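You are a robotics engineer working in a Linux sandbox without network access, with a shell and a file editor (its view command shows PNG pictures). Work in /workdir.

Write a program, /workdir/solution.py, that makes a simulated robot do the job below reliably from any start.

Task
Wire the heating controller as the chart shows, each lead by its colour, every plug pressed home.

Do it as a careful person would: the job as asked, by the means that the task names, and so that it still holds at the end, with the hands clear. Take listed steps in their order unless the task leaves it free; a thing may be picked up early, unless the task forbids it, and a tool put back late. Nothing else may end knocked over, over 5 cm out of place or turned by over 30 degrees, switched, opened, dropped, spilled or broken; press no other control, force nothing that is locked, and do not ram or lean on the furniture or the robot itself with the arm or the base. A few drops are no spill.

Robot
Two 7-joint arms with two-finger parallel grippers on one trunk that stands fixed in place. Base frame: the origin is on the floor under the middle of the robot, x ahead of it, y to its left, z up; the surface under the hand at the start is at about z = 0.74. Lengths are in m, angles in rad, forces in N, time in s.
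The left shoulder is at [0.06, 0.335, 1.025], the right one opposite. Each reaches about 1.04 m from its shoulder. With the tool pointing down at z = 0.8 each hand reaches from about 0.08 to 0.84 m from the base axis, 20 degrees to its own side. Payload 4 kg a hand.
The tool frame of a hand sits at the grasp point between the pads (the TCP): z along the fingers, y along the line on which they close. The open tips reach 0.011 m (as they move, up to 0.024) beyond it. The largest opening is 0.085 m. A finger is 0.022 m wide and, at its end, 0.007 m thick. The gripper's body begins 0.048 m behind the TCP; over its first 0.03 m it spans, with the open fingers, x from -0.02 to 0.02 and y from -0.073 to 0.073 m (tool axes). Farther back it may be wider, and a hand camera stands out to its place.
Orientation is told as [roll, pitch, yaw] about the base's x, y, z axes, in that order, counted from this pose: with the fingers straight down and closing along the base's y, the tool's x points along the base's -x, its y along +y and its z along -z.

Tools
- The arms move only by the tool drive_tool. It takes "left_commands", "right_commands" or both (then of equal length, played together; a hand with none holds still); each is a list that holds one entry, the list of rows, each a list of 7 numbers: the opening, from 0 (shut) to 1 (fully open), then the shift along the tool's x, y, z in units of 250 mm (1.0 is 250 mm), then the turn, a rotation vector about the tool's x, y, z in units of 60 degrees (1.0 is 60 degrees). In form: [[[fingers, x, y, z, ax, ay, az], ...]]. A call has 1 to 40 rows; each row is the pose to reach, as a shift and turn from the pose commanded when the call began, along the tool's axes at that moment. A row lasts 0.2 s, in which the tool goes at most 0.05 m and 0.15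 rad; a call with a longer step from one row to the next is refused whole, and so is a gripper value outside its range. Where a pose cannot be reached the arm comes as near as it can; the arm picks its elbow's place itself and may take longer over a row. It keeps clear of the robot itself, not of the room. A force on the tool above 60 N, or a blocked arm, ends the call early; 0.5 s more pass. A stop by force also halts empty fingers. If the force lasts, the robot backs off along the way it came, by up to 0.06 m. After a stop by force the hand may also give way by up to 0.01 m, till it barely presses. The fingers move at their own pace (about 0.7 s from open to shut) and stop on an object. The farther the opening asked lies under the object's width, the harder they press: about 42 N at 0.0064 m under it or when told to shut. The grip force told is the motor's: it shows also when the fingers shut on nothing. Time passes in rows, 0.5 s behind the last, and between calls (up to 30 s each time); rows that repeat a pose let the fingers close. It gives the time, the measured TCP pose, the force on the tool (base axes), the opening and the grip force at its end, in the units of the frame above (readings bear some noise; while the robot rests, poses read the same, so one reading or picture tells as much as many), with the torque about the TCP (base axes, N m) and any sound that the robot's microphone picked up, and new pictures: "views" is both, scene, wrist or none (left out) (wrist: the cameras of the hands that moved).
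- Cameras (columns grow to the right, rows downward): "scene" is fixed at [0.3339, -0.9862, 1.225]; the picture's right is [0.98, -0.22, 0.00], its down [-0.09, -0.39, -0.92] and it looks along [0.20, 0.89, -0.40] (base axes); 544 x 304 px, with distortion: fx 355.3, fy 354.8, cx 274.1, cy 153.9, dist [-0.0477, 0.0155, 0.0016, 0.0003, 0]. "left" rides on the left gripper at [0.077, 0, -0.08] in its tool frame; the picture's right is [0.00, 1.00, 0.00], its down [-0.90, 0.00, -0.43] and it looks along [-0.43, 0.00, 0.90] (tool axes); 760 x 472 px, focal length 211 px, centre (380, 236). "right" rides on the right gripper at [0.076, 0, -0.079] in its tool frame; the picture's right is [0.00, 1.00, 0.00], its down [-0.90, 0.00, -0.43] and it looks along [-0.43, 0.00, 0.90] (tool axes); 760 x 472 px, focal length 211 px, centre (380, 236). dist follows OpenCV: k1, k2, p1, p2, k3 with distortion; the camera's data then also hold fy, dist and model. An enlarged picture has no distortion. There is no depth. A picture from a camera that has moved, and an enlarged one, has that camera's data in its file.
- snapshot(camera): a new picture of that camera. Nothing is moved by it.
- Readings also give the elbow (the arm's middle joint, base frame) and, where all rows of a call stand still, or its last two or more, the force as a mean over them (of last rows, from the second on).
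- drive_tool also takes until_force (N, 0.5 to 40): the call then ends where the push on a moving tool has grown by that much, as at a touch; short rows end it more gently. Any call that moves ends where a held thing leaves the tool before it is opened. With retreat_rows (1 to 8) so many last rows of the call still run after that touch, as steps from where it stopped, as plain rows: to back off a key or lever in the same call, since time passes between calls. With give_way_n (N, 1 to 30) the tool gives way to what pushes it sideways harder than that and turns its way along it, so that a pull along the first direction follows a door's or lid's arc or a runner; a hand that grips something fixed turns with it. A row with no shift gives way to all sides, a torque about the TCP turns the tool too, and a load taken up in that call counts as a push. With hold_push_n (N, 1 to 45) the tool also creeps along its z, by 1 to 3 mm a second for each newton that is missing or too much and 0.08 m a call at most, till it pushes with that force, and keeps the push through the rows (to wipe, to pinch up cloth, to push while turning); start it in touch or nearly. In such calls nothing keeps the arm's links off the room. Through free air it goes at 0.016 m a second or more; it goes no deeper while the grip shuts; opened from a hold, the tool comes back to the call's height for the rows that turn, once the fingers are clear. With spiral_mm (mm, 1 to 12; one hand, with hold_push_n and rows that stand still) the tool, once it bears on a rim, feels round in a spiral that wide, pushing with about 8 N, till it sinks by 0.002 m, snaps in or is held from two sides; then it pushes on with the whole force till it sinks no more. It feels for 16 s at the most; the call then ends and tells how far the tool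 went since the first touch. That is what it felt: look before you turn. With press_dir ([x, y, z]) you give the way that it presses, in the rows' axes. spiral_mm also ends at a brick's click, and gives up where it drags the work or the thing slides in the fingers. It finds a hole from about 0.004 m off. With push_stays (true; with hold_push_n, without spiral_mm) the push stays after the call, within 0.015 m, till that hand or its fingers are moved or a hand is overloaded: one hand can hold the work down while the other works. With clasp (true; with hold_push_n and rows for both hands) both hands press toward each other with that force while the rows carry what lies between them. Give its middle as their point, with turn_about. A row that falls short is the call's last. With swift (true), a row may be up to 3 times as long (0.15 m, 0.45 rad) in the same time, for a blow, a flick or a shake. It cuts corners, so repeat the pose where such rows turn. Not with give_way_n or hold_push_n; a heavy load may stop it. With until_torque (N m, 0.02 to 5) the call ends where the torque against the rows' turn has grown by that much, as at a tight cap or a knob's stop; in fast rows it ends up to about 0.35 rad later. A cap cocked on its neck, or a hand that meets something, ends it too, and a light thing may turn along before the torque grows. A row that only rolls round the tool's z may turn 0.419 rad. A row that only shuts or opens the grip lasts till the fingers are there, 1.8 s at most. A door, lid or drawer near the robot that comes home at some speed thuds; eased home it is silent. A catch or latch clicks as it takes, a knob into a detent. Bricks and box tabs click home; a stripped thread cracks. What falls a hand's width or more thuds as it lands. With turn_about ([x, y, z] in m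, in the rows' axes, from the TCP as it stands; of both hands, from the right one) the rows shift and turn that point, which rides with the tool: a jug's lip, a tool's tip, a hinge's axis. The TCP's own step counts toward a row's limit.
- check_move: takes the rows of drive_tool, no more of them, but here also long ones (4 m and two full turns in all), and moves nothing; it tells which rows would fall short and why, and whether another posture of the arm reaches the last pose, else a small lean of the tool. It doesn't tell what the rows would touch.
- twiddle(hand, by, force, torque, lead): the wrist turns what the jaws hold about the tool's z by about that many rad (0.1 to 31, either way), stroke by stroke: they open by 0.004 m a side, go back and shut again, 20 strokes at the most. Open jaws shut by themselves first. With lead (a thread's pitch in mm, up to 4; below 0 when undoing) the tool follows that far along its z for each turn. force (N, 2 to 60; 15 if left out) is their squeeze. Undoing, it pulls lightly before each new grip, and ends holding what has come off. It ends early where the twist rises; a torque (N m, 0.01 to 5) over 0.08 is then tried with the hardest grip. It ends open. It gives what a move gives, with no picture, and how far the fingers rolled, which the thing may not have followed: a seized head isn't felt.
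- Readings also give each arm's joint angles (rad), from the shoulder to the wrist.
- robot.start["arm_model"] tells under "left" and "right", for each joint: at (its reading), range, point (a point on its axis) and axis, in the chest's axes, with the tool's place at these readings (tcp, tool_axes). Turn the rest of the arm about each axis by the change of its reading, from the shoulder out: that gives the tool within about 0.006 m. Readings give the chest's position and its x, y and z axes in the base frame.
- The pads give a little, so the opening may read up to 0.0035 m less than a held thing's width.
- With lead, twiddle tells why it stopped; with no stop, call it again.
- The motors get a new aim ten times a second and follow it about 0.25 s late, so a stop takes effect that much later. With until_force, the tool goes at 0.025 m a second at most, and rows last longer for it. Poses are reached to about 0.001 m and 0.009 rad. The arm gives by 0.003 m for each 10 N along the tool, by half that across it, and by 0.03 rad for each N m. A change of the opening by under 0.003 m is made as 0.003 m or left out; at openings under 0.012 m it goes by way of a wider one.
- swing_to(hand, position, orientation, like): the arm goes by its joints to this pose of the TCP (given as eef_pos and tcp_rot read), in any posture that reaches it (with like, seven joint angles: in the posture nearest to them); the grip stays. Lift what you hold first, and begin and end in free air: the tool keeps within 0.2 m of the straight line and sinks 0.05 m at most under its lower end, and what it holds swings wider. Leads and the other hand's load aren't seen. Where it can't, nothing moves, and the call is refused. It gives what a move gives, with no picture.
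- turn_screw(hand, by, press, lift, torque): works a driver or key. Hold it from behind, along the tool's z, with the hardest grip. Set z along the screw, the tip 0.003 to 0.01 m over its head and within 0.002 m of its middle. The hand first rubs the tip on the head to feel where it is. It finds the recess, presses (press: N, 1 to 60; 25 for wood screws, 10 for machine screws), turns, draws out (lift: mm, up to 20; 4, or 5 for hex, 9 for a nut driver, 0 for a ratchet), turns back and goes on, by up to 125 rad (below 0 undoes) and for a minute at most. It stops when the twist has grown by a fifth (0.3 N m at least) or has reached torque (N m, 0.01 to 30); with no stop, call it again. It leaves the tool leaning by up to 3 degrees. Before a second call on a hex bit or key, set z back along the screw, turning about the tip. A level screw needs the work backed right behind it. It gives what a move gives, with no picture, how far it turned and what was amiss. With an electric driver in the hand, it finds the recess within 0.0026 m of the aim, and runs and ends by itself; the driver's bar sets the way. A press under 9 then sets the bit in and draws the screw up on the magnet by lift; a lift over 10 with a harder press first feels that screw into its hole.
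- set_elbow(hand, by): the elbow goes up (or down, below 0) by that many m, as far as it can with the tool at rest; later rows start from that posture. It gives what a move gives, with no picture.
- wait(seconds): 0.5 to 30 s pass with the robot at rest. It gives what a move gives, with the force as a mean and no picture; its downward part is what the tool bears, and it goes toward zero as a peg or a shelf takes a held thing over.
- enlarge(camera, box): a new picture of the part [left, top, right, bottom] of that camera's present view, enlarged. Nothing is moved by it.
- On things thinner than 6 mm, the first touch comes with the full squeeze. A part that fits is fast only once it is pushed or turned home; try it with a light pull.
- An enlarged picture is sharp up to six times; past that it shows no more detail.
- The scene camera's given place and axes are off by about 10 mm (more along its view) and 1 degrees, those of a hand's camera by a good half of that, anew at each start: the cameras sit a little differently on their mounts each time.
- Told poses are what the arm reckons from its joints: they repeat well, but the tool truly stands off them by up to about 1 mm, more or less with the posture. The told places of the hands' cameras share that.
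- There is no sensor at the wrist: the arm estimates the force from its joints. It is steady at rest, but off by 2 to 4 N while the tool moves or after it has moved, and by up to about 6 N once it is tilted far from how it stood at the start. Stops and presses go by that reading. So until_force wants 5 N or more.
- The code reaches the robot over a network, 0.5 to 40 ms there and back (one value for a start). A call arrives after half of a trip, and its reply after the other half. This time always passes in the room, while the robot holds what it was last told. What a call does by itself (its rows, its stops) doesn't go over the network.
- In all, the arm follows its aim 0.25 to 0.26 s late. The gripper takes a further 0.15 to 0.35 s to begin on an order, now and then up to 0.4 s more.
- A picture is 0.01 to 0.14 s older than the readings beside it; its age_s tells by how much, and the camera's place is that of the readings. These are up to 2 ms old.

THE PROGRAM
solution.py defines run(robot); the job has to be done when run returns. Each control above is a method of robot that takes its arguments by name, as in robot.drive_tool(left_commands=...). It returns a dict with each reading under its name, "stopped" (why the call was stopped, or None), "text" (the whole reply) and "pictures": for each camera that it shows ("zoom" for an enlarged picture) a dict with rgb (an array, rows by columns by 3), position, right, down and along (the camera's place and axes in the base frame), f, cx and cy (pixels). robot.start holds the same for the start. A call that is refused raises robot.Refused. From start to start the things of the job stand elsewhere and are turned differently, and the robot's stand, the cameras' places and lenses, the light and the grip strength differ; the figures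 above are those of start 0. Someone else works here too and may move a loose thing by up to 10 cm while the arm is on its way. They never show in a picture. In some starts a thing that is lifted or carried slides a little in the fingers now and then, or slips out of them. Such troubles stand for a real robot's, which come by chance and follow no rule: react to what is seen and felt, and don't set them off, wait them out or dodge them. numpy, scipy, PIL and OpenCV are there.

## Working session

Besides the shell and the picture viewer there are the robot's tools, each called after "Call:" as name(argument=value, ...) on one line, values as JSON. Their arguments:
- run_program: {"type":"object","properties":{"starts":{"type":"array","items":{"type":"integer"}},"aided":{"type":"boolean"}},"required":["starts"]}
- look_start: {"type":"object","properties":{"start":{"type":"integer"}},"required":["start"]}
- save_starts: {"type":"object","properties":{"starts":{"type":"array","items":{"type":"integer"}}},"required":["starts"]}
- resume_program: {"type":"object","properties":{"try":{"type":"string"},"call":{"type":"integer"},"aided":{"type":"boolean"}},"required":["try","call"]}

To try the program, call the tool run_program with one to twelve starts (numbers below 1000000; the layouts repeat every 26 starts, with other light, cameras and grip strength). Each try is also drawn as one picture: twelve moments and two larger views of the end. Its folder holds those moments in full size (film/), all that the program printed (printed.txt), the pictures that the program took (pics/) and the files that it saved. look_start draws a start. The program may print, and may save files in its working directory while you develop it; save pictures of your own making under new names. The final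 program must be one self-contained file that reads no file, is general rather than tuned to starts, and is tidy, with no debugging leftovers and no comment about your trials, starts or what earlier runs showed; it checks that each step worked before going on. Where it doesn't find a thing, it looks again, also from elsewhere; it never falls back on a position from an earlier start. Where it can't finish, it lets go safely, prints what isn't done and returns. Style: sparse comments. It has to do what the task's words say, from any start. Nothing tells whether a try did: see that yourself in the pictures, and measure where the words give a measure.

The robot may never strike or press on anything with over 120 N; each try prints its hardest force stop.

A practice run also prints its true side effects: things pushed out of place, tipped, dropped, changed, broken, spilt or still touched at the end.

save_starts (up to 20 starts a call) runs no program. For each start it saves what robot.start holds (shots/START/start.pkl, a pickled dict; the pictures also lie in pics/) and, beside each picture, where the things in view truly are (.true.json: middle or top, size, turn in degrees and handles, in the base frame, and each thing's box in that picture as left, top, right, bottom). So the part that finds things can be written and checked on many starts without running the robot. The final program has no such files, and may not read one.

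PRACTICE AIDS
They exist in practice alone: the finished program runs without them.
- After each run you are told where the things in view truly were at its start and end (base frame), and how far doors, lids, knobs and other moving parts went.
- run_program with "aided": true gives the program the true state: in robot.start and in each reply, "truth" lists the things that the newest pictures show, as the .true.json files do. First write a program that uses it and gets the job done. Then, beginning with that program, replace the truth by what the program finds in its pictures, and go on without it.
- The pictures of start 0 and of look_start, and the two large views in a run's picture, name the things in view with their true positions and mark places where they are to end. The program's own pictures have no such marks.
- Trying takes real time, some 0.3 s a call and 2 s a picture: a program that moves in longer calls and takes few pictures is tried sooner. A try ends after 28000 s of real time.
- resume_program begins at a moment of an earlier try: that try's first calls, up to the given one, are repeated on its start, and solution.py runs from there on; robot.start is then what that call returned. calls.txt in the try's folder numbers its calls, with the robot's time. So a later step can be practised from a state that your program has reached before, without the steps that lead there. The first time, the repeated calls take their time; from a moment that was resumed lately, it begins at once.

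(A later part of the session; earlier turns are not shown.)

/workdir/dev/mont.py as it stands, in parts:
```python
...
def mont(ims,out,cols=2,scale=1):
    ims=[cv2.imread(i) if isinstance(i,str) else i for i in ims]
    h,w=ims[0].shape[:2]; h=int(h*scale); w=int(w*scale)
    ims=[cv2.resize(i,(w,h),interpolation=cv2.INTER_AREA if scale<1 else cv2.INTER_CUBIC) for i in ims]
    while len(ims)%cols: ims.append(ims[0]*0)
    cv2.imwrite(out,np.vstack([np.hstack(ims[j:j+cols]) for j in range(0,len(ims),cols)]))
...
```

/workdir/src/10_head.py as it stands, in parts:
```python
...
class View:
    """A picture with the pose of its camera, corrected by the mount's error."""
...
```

```bash
cd /workdir && ls -la . src dev tmp runs && cat src/10_head.py src/20_rig.py
```

```text
.:
total 56
drwxr-xr-x  9 agent agent  4096 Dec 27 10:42 .
drwxr-xr-x 22 root  root   4096 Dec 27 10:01 ..
drwxr-xr-x  2 agent agent  4096 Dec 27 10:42 dev
drwxr-xr-x  2 agent agent  4096 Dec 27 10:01 pics
drwxr-xr-x 17 agent agent  4096 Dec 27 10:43 runs
drwxr-xr-x 28 agent agent  4096 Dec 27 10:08 shots
-rw-r--r--  1 agent agent 18317 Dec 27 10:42 solution.py
drwxr-xr-x  2 agent agent  4096 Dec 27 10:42 src
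drwxr-xr-x  3 agent agent  4096 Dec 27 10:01 start0
drwxr-xr-x  2 agent agent  4096 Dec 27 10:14 tmp

dev:
total 32
drwxr-xr-x 2 agent agent 4096 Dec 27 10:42 .
drwxr-xr-x 9 agent agent 4096 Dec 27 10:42 ..
-rw-r--r-- 1 agent agent 1699 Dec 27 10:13 ba0.py
-rw-r--r-- 1 agent agent 2143 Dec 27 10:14 ba1.py
-rw-r--r-- 1 agent agent 2783 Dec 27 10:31 base0.py
-rw-r--r-- 1 agent agent  623 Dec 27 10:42 hook.py
-rw-r--r-- 1 agent agent 1096 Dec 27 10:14 meas.py
-rw-r--r-- 1 agent agent  520 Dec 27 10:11 mont.py

runs:
total 68
drwxr-xr-x 17 agent agent 4096 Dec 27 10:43 .
drwxr-xr-x  9 agent agent 4096 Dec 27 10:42 ..
drwxr-xr-x  4 agent agent 4096 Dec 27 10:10 003_start0
drwxr-xr-x  4 agent agent 4096 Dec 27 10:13 004_start0
drwxr-xr-x  4 agent agent 4096 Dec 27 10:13 004_start1
drwxr-xr-x  4 agent agent 4096 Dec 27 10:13 004_start2
drwxr-xr-x  4 agent agent 4096 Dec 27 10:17 005_start0
drwxr-xr-x  4 agent agent 4096 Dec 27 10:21 006_start0
drwxr-xr-x  4 agent agent 4096 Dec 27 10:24 007_start0
drwxr-xr-x  4 agent agent 4096 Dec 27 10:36 008_start0
drwxr-xr-x  4 agent agent 4096 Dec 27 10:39 009_start0
drwxr-xr-x  4 agent agent 4096 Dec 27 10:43 010_start0
drwxr-xr-x  4 agent agent 4096 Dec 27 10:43 010_start1
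drwxr-xr-x  4 agent agent 4096 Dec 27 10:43 010_start2
drwxr-xr-x  4 agent agent 4096 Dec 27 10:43 010_start3
drwxr-xr-x  4 agent agent 4096 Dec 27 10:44 010_start4
drwxr-xr-x  4 agent agent 4096 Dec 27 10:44 010_start5

src:
total 32
drwxr-xr-x 2 agent agent 4096 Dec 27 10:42 .
drwxr-xr-x 9 agent agent 4096 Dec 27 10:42 ..
-rw-r--r-- 1 agent agent 4282 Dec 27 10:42 10_head.py
-rw-r--r-- 1 agent agent 5105 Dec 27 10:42 20_rig.py
-rw-r--r-- 1 agent agent 7688 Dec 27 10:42 30_sockets.py

tmp:
total 10824
drwxr-xr-x 2 agent agent    4096 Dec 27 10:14 .
drwxr-xr-x 9 agent agent    4096 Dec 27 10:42 ..
-rw-r--r-- 1 agent agent 1561835 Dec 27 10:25 a.png
-rw-r--r-- 1 agent agent 2944771 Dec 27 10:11 b.png
-rw-r--r-- 1 agent agent     634 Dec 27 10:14 cal0.pkl
-rw-r--r-- 1 agent agent     634 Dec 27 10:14 cal1.pkl
-rw-r--r-- 1 agent agent     634 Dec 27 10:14 cal2.pkl
-rw-r--r-- 1 agent agent 2280603 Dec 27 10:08 sc0.png
-rw-r--r-- 1 agent agent 2232070 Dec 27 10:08 sc1.png
-rw-r--r-- 1 agent agent 2036937 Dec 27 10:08 sc2.png
"""Wires the heating controller: finds the sockets and the plugs with the hand cameras and presses each plug home."""
import itertools
from dataclasses import dataclass

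import cv2
import numpy as np
from scipy.optimize import least_squares, minimize
from scipy.spatial.transform import Rotation

# The row from the robot's left to its right: each socket's distance from the controller's middle.
SOCKETS = {
    "heating pump": 0.395, "hall valve": 0.290, "tank sensor": 0.185,
    "port 1": 0.085, "port 2": 0.051, "port 3": 0.017, "port 4": -0.017, "port 5": -0.051, "port 6": -0.085,
    "study valve": -0.185, "room thermostat": -0.290, "outdoor sensor": -0.395,
}
CHART = {
    "red": ("port 1", "heating pump"),
    "green": ("port 2", "study valve"),
    "blue": ("port 3", "hall valve"),
    "white": ("port 4", "room thermostat"),
    "yellow": ("port 5", "tank sensor"),
    "black": ("port 6", "outdoor sensor"),
}
SIDES = np.array(list(SOCKETS.values()))
COLOUR_AT = {socket: colour for colour, ends in CHART.items() for socket in ends}

TABLE_Z = 0.74
SOCKET_HEIGHT = 0.034
HOLE_RADIUS = 0.003

# A plug in its own frame: origin in the middle of the body, x toward the pin.
HALF_WIDTH = 0.0075
HALF_LENGTH = 0.014
EDGE_RADIUS = 0.0019
PIN_TIP = 0.023
BOOT_END = -0.026
BOOT_RADII = (0.0044, 0.0029)
CORD_RADIUS = 0.002
CORD_LENGTH = 0.40

FULL_OPENING = 0.085
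FINGER_REACH = 0.0245
FINGER_HALF = 0.011
HANDS = {"left": 1, "right": -1}
UP = np.array([0.0, 0.0, 1.0])
TOOL_DOWN = np.diag([-1.0, 1.0, -1.0])
rad = np.radians


class Trouble(Exception):
    """A step did not work; the text tells which."""


def turn(vector):
    return Rotation.from_rotvec(vector).as_matrix()


def facing(yaw, pitch=0.0):
    """Axes whose x points along yaw, raised by pitch."""
    return Rotation.from_euler("xyz", [0.0, -pitch, yaw]).as_matrix()


def wrap(angle):
    return (angle + np.pi) % (2 * np.pi) - np.pi


@dataclass
class Pose:
    p: np.ndarray
    R: np.ndarray

    def __matmul__(self, other):
        return Pose(self.p + self.R @ other.p, self.R @ other.R)

    def inverse(self):
        return Pose(-self.R.T @ self.p, self.R.T)

    def point(self, local):
        return self.p + np.asarray(local) @ self.R.T

    def local(self, points):
        return (np.asarray(points) - self.p) @ self.R

    def shifted(self, by):
        return Pose(self.p + by, self.R)

    @property
    def yaw(self):
        return np.arctan2(self.R[1, 0], self.R[0, 0])


def tool_at(position, yaw=0.0, tilt=0.0):
    """A hand pointing down, leaning back by tilt, its camera behind it as seen along yaw."""
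    return Pose(np.array(position, float), facing(yaw, tilt) @ TOOL_DOWN)


class View:
    """A picture with the pose of its camera, corrected by the mount's error."""

    def __init__(self, picture, mount):
        self.picture = picture
        self.rgb = picture["rgb"]
        self.f = picture["f"]
        self.middle = np.array([picture["cx"], picture["cy"]]) - 0.5
        axes = np.column_stack([picture["right"], picture["down"], picture["along"]])
        self.camera = Pose(np.array(picture["position"], float), axes) @ Pose(mount[:3], turn(mount[3:]))

    def depth(self, points):
        return self.camera.local(points)[..., 2]

    def project(self, points):
        local = self.camera.local(points)
        return self.middle + self.f * local[..., :2] / np.maximum(local[..., 2:], 1e-3)

    def cast(self, pixels, z):
        flat = (np.asarray(pixels, float) - self.middle) / self.f
        rays = np.concatenate([flat, np.ones_like(flat[..., :1])], -1) @ self.camera.R.T
        return self.camera.p + rays * (z - self.camera.p[2]) / np.minimum(rays[..., 2:], -1e-3)

    def shows(self, points, margin=0):
        pixels = self.project(points)
        size = np.array(self.rgb.shape[1::-1])
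        return ((pixels >= margin) & (pixels <= size - 1 - margin)).all(-1) & (self.depth(points) > 0.02)


def sample(image, pixels):
    flat = np.asarray(pixels, np.float32).reshape(-1, 2)
    grid = np.resize(flat, (-(-len(flat) // 256), 256, 2))
    values = cv2.remap(image, grid, None, cv2.INTER_LINEAR, borderMode=cv2.BORDER_REPLICATE)
    return values.reshape((-1,) + image.shape[2:])[:len(flat)].reshape(np.shape(pixels)[:-1] + image.shape[2:])


class Rig:
    """The robot's two arms and hand cameras."""

    def __init__(self, robot):
        self.robot = robot
        self.reading = dict(robot.start)
        self.aim = {hand: self.pose(hand) for hand in HANDS}
        self.opening = {hand: self.width(hand) for hand in HANDS}
        self.mount = {hand: np.zeros(6) for hand in HANDS}
        self.lens = {}
        for hand in HANDS:
            picture = robot.start["pictures"][hand]
            self.lens[hand] = (picture, self.pose(hand).inverse() @ View(picture, np.zeros(6)).camera)
        self.sounds = ""

    def pose(self, hand):
        axes = Rotation.from_euler("xyz", self.reading[hand + "_tcp_rot"]).as_matrix() @ TOOL_DOWN
        return Pose(np.array(self.reading[hand + "_eef_pos"], float), axes)

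    def width(self, hand):
        return self.reading[hand + "_width"]

    def force(self, hand):
        return np.array(self.reading[hand + "_wrist_force"], float)

    def rows(self, start, path, opening, step):
        rows, last = [], Pose(np.zeros(3), np.eye(3))
        for goal in path:
            goal = start.inverse() @ goal
            twist = Rotation.from_matrix(last.R.T @ goal.R).as_rotvec()
            count = np.linalg.norm(goal.p - last.p) / step, np.linalg.norm(twist) / min(0.13, 5 * step)
            count = int(max(1, *np.ceil(count)))
            for part in np.arange(1, count + 1) / count:
                shift = last.p + part * (goal.p - last.p)
                spin = Rotation.from_matrix(last.R @ turn(part * twist)).as_rotvec()
                rows.append(np.r_[np.clip(opening / FULL_OPENING, 0, 1), shift / 0.25, spin / rad(60)])
            last = goal
        return rows

    def commands(self, paths, step, dwell=0):
        rows = {hand: self.rows(self.aim[hand], path, self.opening[hand], step) for hand, path in paths.items()}
        count = max(map(len, rows.values())) + dwell
        return {hand: np.array(own + own[-1:] * (count - len(own))) for hand, own in rows.items()}

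    def drive(self, paths, step=0.045, dwell=0, touching=False, **options):
        """Moves the hands through their poses. Returns why that was stopped, or None.

        In touch the arm lags behind its aim, so the aim is carried on; in free air it is taken from the readings.
        """
        rows = self.commands(paths, step, dwell)
        begin = dict(self.aim)
        count = len(next(iter(rows.values())))
        first = 0
        while first < count:
            last = self.call_end(rows, first, count)
            arguments = {hand + "_commands": [self.rebased(own, first, last)] for hand, own in rows.items()}
            reply = self.robot.drive_tool(**arguments, **options)
            self.reading.update(reply)
            self.sounds += " " + str(reply.get("heard") or "")
            for hand, own in rows.items():
                free = reply["stopped"] or not touching
                self.aim[hand] = self.pose(hand) if free else begin[hand] @ self.row_pose(own[last - 1])
            if reply["stopped"]:
                return reply["stopped"]
            first = last
        return None

    @staticmethod
    def row_pose(row):
        return Pose(row[1:4] * 0.25, turn(row[4:] * rad(60)))

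    def call_end(self, rows, first, count):
        """A call takes 40 rows, and its turn vectors must not wrap round."""
        for last in range(first + 1, min(count, first + 40)):
            if any(np.linalg.norm(self.rebased(own, first, last)[-1][4:]) > 2.5 for own in rows.values()):
                return last
        return min(count, first + 40)

    def rebased(self, rows, first, last):
        if first == 0:
            return rows[:last].tolist()
        base = self.row_pose(rows[first - 1]).inverse()
        poses = [base @ self.row_pose(row) for row in rows[first:last]]
        return [np.r_[rows[0][0], pose.p / 0.25, Rotation.from_matrix(pose.R).as_rotvec() / rad(60)].tolist()
                for pose in poses]

    def move(self, hand, *path, **options):
        return self.drive({hand: path}, **options)

    def grip(self, hand, opening):
        self.opening[hand] = opening
        return self.move(hand, self.aim[hand], touching=True, dwell=1)

    def camera_at(self, hand, tool):
        mount = self.mount[hand]
        return tool @ self.lens[hand][1] @ Pose(mount[:3], turn(mount[3:]))

    def look(self, hand, zoom, point=None, place=(0.5, 0.5)):
        """An enlarged picture round a point, or else round a place given as parts of the whole picture."""
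        picture = self.lens[hand][0]
        size = np.array(picture["rgb"].shape[1::-1])
        middle = size * place
        if point is not None:
            whole = View(picture, np.zeros(6))
            whole.camera = self.camera_at(hand, self.pose(hand))
            middle = whole.project(point)
        extent = np.round(size / zoom)
        corner = np.clip(np.round(middle - extent / 2), 0, size - extent)
        reply = self.robot.enlarge(camera=hand, box=[int(v) for v in (*corner, *(corner + extent))])
        return View(reply["pictures"]["zoom"], self.mount[hand])
```

```bash
cd /workdir && cat src/30_sockets.py dev/hook.py dev/mont.py; tail -40 solution.py
```

```text
def dark_spots(view, distance):
    """Column, row and strength of the spots of about a hole's size that are brighter all round."""
    grey = view.rgb.astype(np.float32).mean(2)
    level = np.log(grey + 8)
    smooth = cv2.GaussianBlur(level, (0, 0), 0.7)
    radii = HOLE_RADIUS * view.f / distance * np.array([0.5, 0.7, 1.0, 1.4])
    reaches = np.round(1.9 * radii + 1.5).astype(int)
    scores = []
    for radius, reach in zip(radii, reaches):
        ring = cv2.circle(np.zeros((2 * reach + 1,) * 2, np.uint8), (reach, reach), reach, 1)
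        scores.append(cv2.erode(smooth, ring) - cv2.GaussianBlur(level, (0, 0), 0.55 * radius))
    score, scale = np.max(scores, 0), np.argmax(scores, 0)
    peaks = (score == cv2.dilate(score, np.ones((2 * reaches[1] + 1,) * 2))) & (score > 0.25)
    spots = []
    for v, u in zip(*np.nonzero(peaks)):
        reach = reaches[scale[v, u]]
        patch = grey[max(v - reach, 0):v + reach + 1, max(u - reach, 0):u + reach + 1]
        if patch.shape != (2 * reach + 1,) * 2:
            continue
        dv, du = np.mgrid[-reach:reach + 1, -reach:reach + 1]
        away = np.hypot(du, dv)
        round_it = np.median(patch[np.abs(away - reach + 0.75) < 0.75])
        weight = np.clip(0.7 * round_it + 0.3 * patch.min() - patch, 0, None) * (away <= reach)
        if weight.sum() > 0:
            spots.append([u + np.average(du, weights=weight), v + np.average(dv, weights=weight), score[v, u]])
    return np.array(spots).reshape(-1, 3)


def match_row(places, strengths):
    """Picks the row of sockets out of spots cast onto its level: {socket's index: spot's index}."""
    best, best_score = {}, 0.0
    ports = np.abs(SIDES) < 0.1
    span = np.ptp(SIDES[ports])
    for first, last in itertools.permutations(range(len(places)), 2):
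        across = (places[first] - places[last]) / span
        if not (0.82 < np.linalg.norm(across) < 1.2 and across[1] > 0.8 * np.linalg.norm(across)):
            continue
        expected = (places[first] + places[last]) / 2 + SIDES[:, None] * across
        misses = np.linalg.norm(expected[:, None] - places, axis=2)
        near = misses.min(1) < np.where(ports, 0.003, 0.003 + 0.03 * np.abs(SIDES))
        score = strengths[misses.argmin(1)[near]].sum()
        if near[ports].all() and near[~ports].any() and score > best_score:
            best, best_score = {k: misses[k].argmin() for k in np.flatnonzero(near)}, score
    return best


def match_holes(view, spots, holes):
    """Pairs the spots with holes whose places are known but for a small common shift."""
    shown = np.flatnonzero(view.shows(holes))
    if not len(spots) or not len(shown):
        return {}
    misses = (spots[:, :2] - view.project(holes[shown])[:, None]) * (view.depth(holes[shown]) / view.f)[:, None, None]
    best, best_score = {}, 0.0
    for shift in misses[np.linalg.norm(misses, axis=2) < 0.016]:
        left = np.linalg.norm(misses - shift, axis=2)
        near = left.min(1) < 0.004
        score = (spots[left.argmin(1)[near], 2] ** 2).sum() * (1 - 20 * np.linalg.norm(shift))
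        if near.sum() > 1 and score > best_score:
            best, best_score = {shown[k]: left[k].argmin() for k in np.flatnonzero(near)}, score
    return best


class Survey:
    """Finds the row of sockets, and from several views of it how the hand cameras sit on their mounts."""

    def __init__(self, rig):
        self.rig = rig
        self.sightings = []
        self.row = None

    @staticmethod
    def holes(row):
        return row.point(np.outer(SIDES, [0, 1, 0]))

    def note(self, hand, view, pairs):
        if pairs:
            self.sightings.append((hand, view.picture, np.array(list(pairs)), np.array(list(pairs.values()))))

    def adjust(self):
        """Fits the row and both mounts to all sightings. Returns each hand's typical miss in m."""
        def misses(values):
            holes = self.holes(Pose(values[:3], facing(values[3])))
            mounts = dict(zip(HANDS, values[4:].reshape(2, 6)))
            for hand, picture, which, pixels in self.sightings:
                view = View(picture, mounts[hand])
                yield hand, (view.project(holes[which]) - pixels) * view.depth(holes[which])[:, None] / view.f

        def residuals(values):
            priors = np.r_[(values[2] - TABLE_Z - SOCKET_HEIGHT) / 0.003, values[4:] / np.tile([0.008] * 3 + [0.012] * 3, 2)]
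            return np.concatenate([miss.ravel() / 0.0003 for _, miss in misses(values)] + [priors])

        guess = np.r_[self.row.p, self.row.yaw, self.rig.mount["left"], self.rig.mount["right"]]
        values = least_squares(residuals, guess, loss="soft_l1", x_scale=0.01).x
        self.row = Pose(values[:3], facing(values[3]))
        self.rig.mount = dict(zip(HANDS, values[4:].reshape(2, 6)))
        found = list(misses(values))
        return {hand: np.median([np.abs(miss).mean() for own, miss in found if own == hand] or [1.0]) for hand in HANDS}

    def search(self, hand):
        views = [self.rig.look(hand, 2, place=(across, 0.42)) for across in (0.3, 0.7)]
        level = TABLE_Z + SOCKET_HEIGHT
        spots = []
        for view in views:
            for u, v, strength in dark_spots(view, 0.3):
                place = view.cast([u, v], level)
                if 0.45 < place[0] < 0.95 and abs(place[1]) < 0.8:
                    spots.append((view, (u, v), place, strength))
        spots = sorted(spots, key=lambda spot: -spot[3])[:90]
        places = np.array([spot[2] for spot in spots]).reshape(-1, 3)
        pairs = match_row(places, np.array([spot[3] for spot in spots]))
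        if not pairs:
            return False
        for view in views:
            self.note(hand, view, {k: spots[i][1] for k, i in pairs.items() if spots[i][0] is view})
        across, middle = np.polyfit(SIDES[list(pairs)], places[list(pairs.values())], 1)
        self.row = self.row or Pose(middle, facing(np.arctan2(-across[0], across[1])))
        return True

    def sight(self, hand, side):
        target = self.row.point([0, side, 0])
        view = self.rig.look(hand, 1.8, target)
        spots = dark_spots(view, view.depth(target))
        pairs = match_holes(view, spots, self.holes(self.row))
        self.note(hand, view, {k: spots[i, :2] for k, i in pairs.items()})
        return len(pairs) > 1

    def run(self):
        rig = self.rig
        rig.opening = dict.fromkeys(HANDS, FULL_OPENING)
        for x, y, z in ((0.5, 0, 0.95), (0.55, 0.13, 0.93), (0.55, -0.13, 0.93), (0.45, 0, 0.9), (0.58, 0, 0.97)):
            rig.drive({hand: [tool_at([x, y + 0.15 * sign, z], 0, rad(35))] for hand, sign in HANDS.items()}, dwell=1)
            if any([self.search(hand) for hand in HANDS]):
                break
        else:
            raise Trouble("the row of sockets was not found")
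        self.adjust()
        stations = [(0.17, 0.10, 0, 35, 0.17), (0.15, 0.09, 35, 25, 0.21), (0.22, 0.09, -22, 25, 0.18),
                    (0.16, 0.08, 0, 8, 0.16), (0.14, 0.13, 0, 25, 0.14), (0.13, 0.10, 25, 15, 0.18),
                    (0.25, 0.10, -15, 30, 0.2), (0.24, 0.09, 0, 20, 0.24)]
        good = dict.fromkeys(HANDS, 0)
        for side, height, yaw, tilt, target in stations:
            rig.drive({hand: [self.row @ tool_at([-0.09, side * sign, height], rad(yaw) * sign, rad(tilt))]
                       for hand, sign in HANDS.items()}, dwell=2)
            for hand, sign in HANDS.items():
                good[hand] += self.sight(hand, target * sign)
            miss = self.adjust()
            if min(good.values()) >= 4 and max(miss.values()) < 0.0005:
                return self.row
        raise Trouble("the views of the sockets do not agree")



# ---- development only ----
import pickle, time
LOG=[]
T0=time.time()
def _pack(p):
    return dict(p,rgb=cv2.imencode('.png',p['rgb'])[1])
_look=Rig.look
def _look2(self,hand,zoom,point=None,place=(0.5,0.5)):
    import sys
    v=_look(self,hand,zoom,point,place)
    LOG.append(dict(by=sys._getframe(1).f_code.co_name,hand=hand,pic=_pack(v.picture),mount=self.mount[hand].copy(),tool=(self.pose(hand).p,self.pose(hand).R),width=self.width(hand),time=self.reading['time'],truth=self.reading.get('truth'),point=point))
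    return v
Rig.look=_look2
def dump(**kw):
    pickle.dump(dict(log=LOG,**kw),open('log.pkl','wb'))
import sys,cv2,numpy as np
def mont(ims,out,cols=2,scale=1):
    ims=[cv2.imread(i) if isinstance(i,str) else i for i in ims]
    h,w=ims[0].shape[:2]; h=int(h*scale); w=int(w*scale)
    ims=[cv2.resize(i,(w,h),interpolation=cv2.INTER_AREA if scale<1 else cv2.INTER_CUBIC) for i in ims]
    while len(ims)%cols: ims.append(ims[0]*0)
    cv2.imwrite(out,np.vstack([np.hstack(ims[j:j+cols]) for j in range(0,len(ims),cols)]))
if __name__=='__main__':
    mont(sys.argv[4:],sys.argv[1],int(sys.argv[2]),float(sys.argv[3]))
        for side, height, yaw, tilt, target in stations:
            rig.drive({hand: [self.row @ tool_at([-0.09, side * sign, height], rad(yaw) * sign, rad(tilt))]
                       for hand, sign in HANDS.items()}, dwell=2)
            for hand, sign in HANDS.items():
                good[hand] += self.sight(hand, target * sign)
            miss = self.adjust()
            if min(good.values()) >= 4 and max(miss.values()) < 0.0005:
                return self.row
        raise Trouble("the views of the sockets do not agree")



# ---- development only ----
import pickle, time
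LOG=[]
T0=time.time()
def _pack(p):
    return dict(p,rgb=cv2.imencode('.png',p['rgb'])[1])
_look=Rig.look
def _look2(self,hand,zoom,point=None,place=(0.5,0.5)):
    import sys
    v=_look(self,hand,zoom,point,place)
    LOG.append(dict(by=sys._getframe(1).f_code.co_name,hand=hand,pic=_pack(v.picture),mount=self.mount[hand].copy(),tool=(self.pose(hand).p,self.pose(hand).R),width=self.width(hand),time=self.reading['time'],truth=self.reading.get('truth'),point=point))
    return v
Rig.look=_look2
def dump(**kw):
    pickle.dump(dict(log=LOG,**kw),open('log.pkl','wb'))
def overview(rig,row):
    rig.drive({h:[row@tool_at([-0.125,0.24*s,0.245])] for h,s in HANDS.items()},dwell=1)
    for h in HANDS: rig.look(h,1.75,place=(.5,0))
def run(robot):
    np.set_printoptions(precision=4,suppress=True,linewidth=200)
    rig=Rig(robot); s=Survey(rig)
    try:
        row=s.run()
        print('row',row.p,np.degrees(row.yaw).round(2),'L',rig.mount['left'],'R',rig.mount['right'],s.adjust(),[(h[0],len(w)) for h,p,w,u in s.sightings])
        overview(rig,row)
    finally:
        dump(row=(s.row.p,s.row.R) if s.row else None,truth=robot.start.get('truth'))
        print(T0,time.time()-T0)
```

```bash
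cd /workdir && cat > dev/lib.py <<'EOF'
import sys,glob,pickle,json,cv2,numpy as np
sys.path.insert(0,'/workdir/dev')
from mont import mont
np.set_printoptions(precision=4,suppress=True,linewidth=200)
def load_src(g):
    for f in sorted(glob.glob('/workdir/src/*.py')):
        exec(compile(open(f).read(),f,'exec'),g)
load_src(globals())
def unpack(e):
    p=dict(e['pic']); p['rgb']=cv2.imdecode(p['rgb'],cv2.IMREAD_COLOR)
    return View(p,e['mount'])
def bgr(v): return np.ascontiguousarray(v.rgb[...,::-1])
def getlog(run): return pickle.load(open(f'/workdir/runs/{run}/log.pkl','rb'))
EOF
python -c "
import sys; sys.path.insert(0,'dev')
from lib import *
ims=[]
for s in range(6):
    L=getlog(f'010_start{s}')
    for e in L['log'][-2:][::-1]: ims.append(bgr(unpack(e)))
mont(ims[:6],'tmp/a.png',2); mont(ims[6:],'tmp/b.png',2)
"
```

```text
(no output)
```

View /workdir/tmp/a.png

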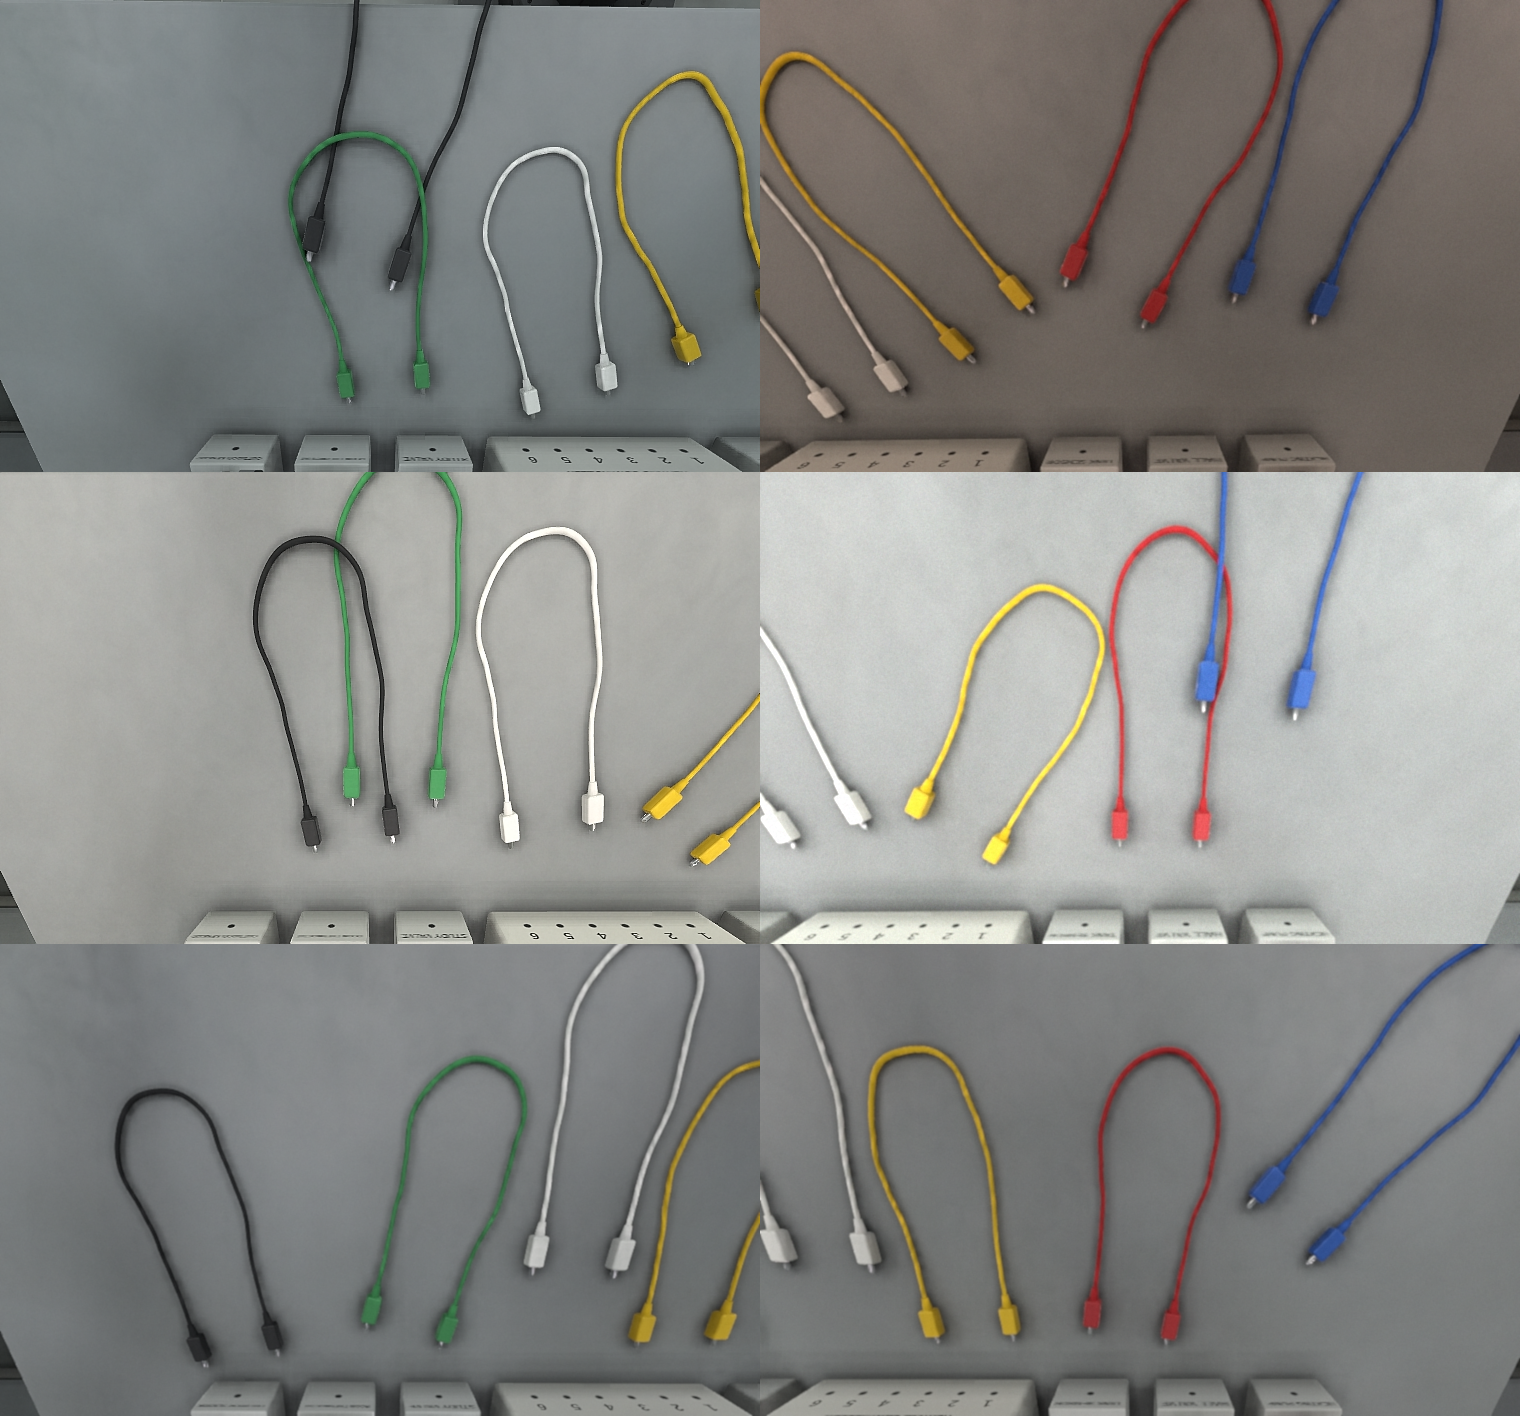

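View /workdir/tmp/b.png

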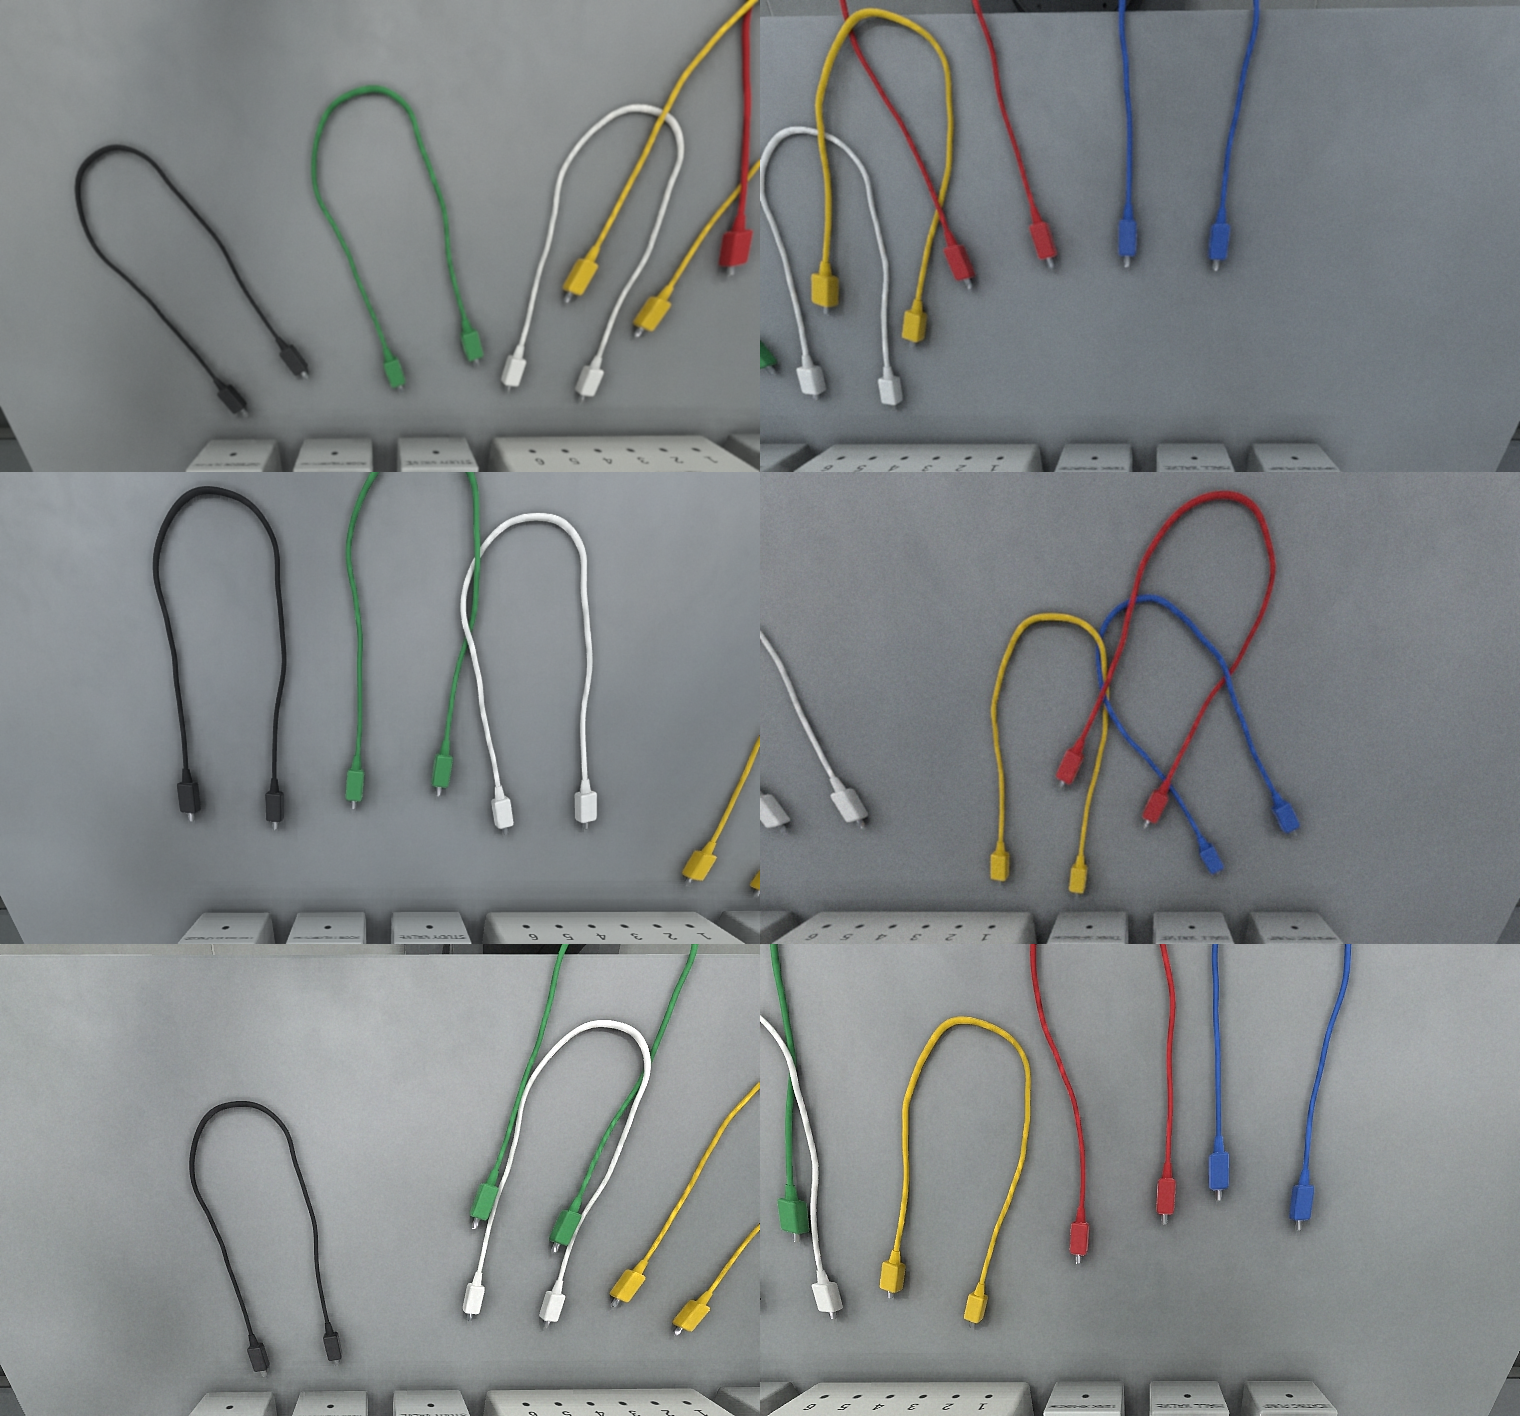

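```bash
cd /workdir && python -c "
import sys; sys.path.insert(0,'dev')
from lib import *
t=json.load(open('shots/0/pics/000_left.true.json')); print(json.dumps(t)[:900])
L=getlog('010_start0'); print(L['truth'] and L['truth'][:2], L['log'][-1]['truth'] and len(L['log'][-1]['truth']))
"; ls runs/010_start0 runs/010_start0/pics | head -30
```

```text
{"time_s": 0.0, "things": [{"name": "red lead", "centre": [0.4, 0.135, 0.743], "corners": [[0.513, 0.119, 0.747], [0.356, 0.2, 0.742], [0.32, 0.142, 0.742], [0.475, 0.049, 0.747]], "top_z": 0.747, "box": [324, 14, 429, 175]}, {"name": "red lead plug", "centre": [0.534, 0.108, 0.747], "size": [0.015, 0.015, 0.048], "yaw": -119.0, "tilt": 90, "foot_top_z": [0.74, 0.755], "box": [357, 174, 372, 201]}, {"name": "red lead plug", "centre": [0.496, 0.038, 0.747], "size": [0.015, 0.015, 0.048], "yaw": -119.0, "tilt": 90, "foot_top_z": [0.74, 0.755], "box": [311, 149, 327, 179]}, {"name": "blue lead", "centre": [0.393, 0.259, 0.743], "corners": [[0.507, 0.27, 0.747], [0.322, 0.305, 0.742], [0.309, 0.253, 0.742], [0.487, 0.193, 0.747]], "top_z": 0.747, "box": [416, 0, 514, 170]}, {"name": "blue lead plug", "centre": [0.53, 0.264, 0.747], "size": [0.015, 0.015, 0.048], "yaw": -105.0, "tilt": 90, "f
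[{'name': 'red lead', 'centre': [0.4, 0.135, 0.743], 'corners': [[0.513, 0.119, 0.747], [0.356, 0.2, 0.742], [0.32, 0.142, 0.742], [0.475, 0.049, 0.747]], 'top_z': 0.747}, {'name': 'red lead plug', 'centre': [0.534, 0.108, 0.747], 'size': [0.015, 0.015, 0.048], 'yaw': -119.0, 'tilt': 90, 'foot_top_z': [0.74, 0.755]}] 16
runs/010_start0:
calls.txt
film
film.png
log.pkl
pics
printed.txt
solution.py

runs/010_start0/pics:
000_left.json
000_left.png
000_right.json
000_right.png
000_scene.json
000_scene.png
002_zoom.json
002_zoom.png
003_zoom.json
003_zoom.png
004_zoom.json
004_zoom.png
005_zoom.json
005_zoom.png
007_zoom.json
007_zoom.png
008_zoom.json
008_zoom.png
011_zoom.json
011_zoom.png
```

```bash
cd /workdir && cat > tmp/col.py <<'EOF'
import sys; sys.path.insert(0,'dev')
from lib import *
res={}
for s in range(26):
    for h in ('left','right'):
        t=json.load(open(f'shots/{s}/pics/000_{h}.true.json'))
        im=cv2.imread(f'shots/{s}/pics/000_{h}.png')[...,::-1].copy()
        bg=cv2.medianBlur(im,61).astype(float)
        for th in t['things']:
            if th['name'].endswith('lead plug'):
                l,tp,r,b=th['box']
                if l<5 or tp<5 or r>755 or b>300: continue
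                c=th['name'].split()[0]
                p=cv2.GaussianBlur(im,(0,0),1.2)[tp:b,l:r].astype(float); g=bg[tp:b,l:r]
                ra=np.log(p+10)-np.log(g+10)
                ch=ra-ra.mean(2,keepdims=True)
                d={'red':[2,-1,-1],'green':[-1.3,1.3,0],'blue':[-1,0,1],'yellow':[1,.7,-1.7]}.get(c)
                sc=ra.mean(2) if c=='white' else ch@d
                k=np.argsort(-sc.ravel())[:25]
                rr=np.median(ra.reshape(-1,3)[k],0)
                res.setdefault(c,[]).append(np.r_[s,rr,np.median(g.reshape(-1,3),0),np.median(p.reshape(-1,3)[k],0)])
for c,v in res.items():
    v=np.array(v); ra=v[:,1:4]; m=ra.mean(1); 
    a=(ra[:,0]-ra[:,1])/2**.5; b=(ra[:,0]+ra[:,1]-2*ra[:,2])/6**.5
    q=lambda x:np.percentile(x,[0,5,50,95,100]).round(2)
    print(c,len(v),'bright',q(m),'sat',q(np.hypot(a,b)),'hue',q(np.degrees(np.arctan2(b,a))%360))
v=np.array(res['white']); print(v[np.argsort(v[:,1:4].mean(1))[:10]].round(2))
print(np.percentile(v[:,4:7].mean(1),[0,5,50,95,100]))
EOF
python tmp/col.py
```

```text
Traceback (most recent call last):
  File "/workdir/tmp/col.py", line 11, in <module>
    l,tp,r,b=th['box']
             ~~^^^^^^^
KeyError: 'box'
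```

```bash
cd /workdir && sed -i "s/if th\['name'\].endswith('lead plug'):/if th['name'].endswith('lead plug') and 'box' in th:/" tmp/col.py && python tmp/col.py
```

```text
red 104 bright [-0.81 -0.76 -0.46 -0.35 -0.31] sat [0.67 0.72 0.83 0.92 0.94] hue [23.44 25.57 27.37 28.5  30.2 ]
blue 103 bright [-0.76 -0.68 -0.39 -0.27 -0.24] sat [0.56 0.59 0.65 0.71 0.75] hue [241.55 243.05 244.53 246.59 248.78]
yellow 104 bright [-0.39 -0.31 -0.06  0.05  0.09] sat [0.73 0.87 0.94 1.08 1.1 ] hue [80.83 81.26 82.09 84.24 86.49]
green 104 bright [-0.77 -0.68 -0.4  -0.26 -0.21] sat [0.36 0.38 0.42 0.46 0.49] hue [162.6  163.2  164.74 167.14 167.96]
white 104 bright [0.32 0.42 0.49 0.56 0.6 ] sat [0.01 0.01 0.03 0.05 0.07] hue [  9.89  27.68  55.98 256.15 339.44]
[[  1.     0.32   0.31   0.32 181.   184.   181.   254.   254.   254.  ]
 [  1.     0.34   0.33   0.34 179.   181.   178.   254.   254.   253.  ]
 [ 20.     0.31   0.36   0.41 183.   175.   160.   253.   252.   245.  ]
 [ 20.     0.34   0.39   0.45 177.   169.   153.   252.   251.   244.  ]
 [ 19.     0.42   0.4    0.37  96.   106.   113.   152.   163.   169.  ]
 [ 12.     0.39   0.43   0.43 167.   161.   158.   250.   249.   248.  ]
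 [ 12.     0.39   0.43   0.45 165.   158.   153.   248.   247.   245.  ]
 [  3.     0.45   0.43   0.42 125.   129.   127.   201.   203.   199.  ]
 [  1.     0.45   0.43   0.42 151.   151.   147.   241.   237.   227.  ]
 [  5.     0.46   0.43   0.42 147.   152.   150.   238.   240.   236.  ]]
[ 94.6667 100.0167 124.6667 160.2833 182.    ]
```

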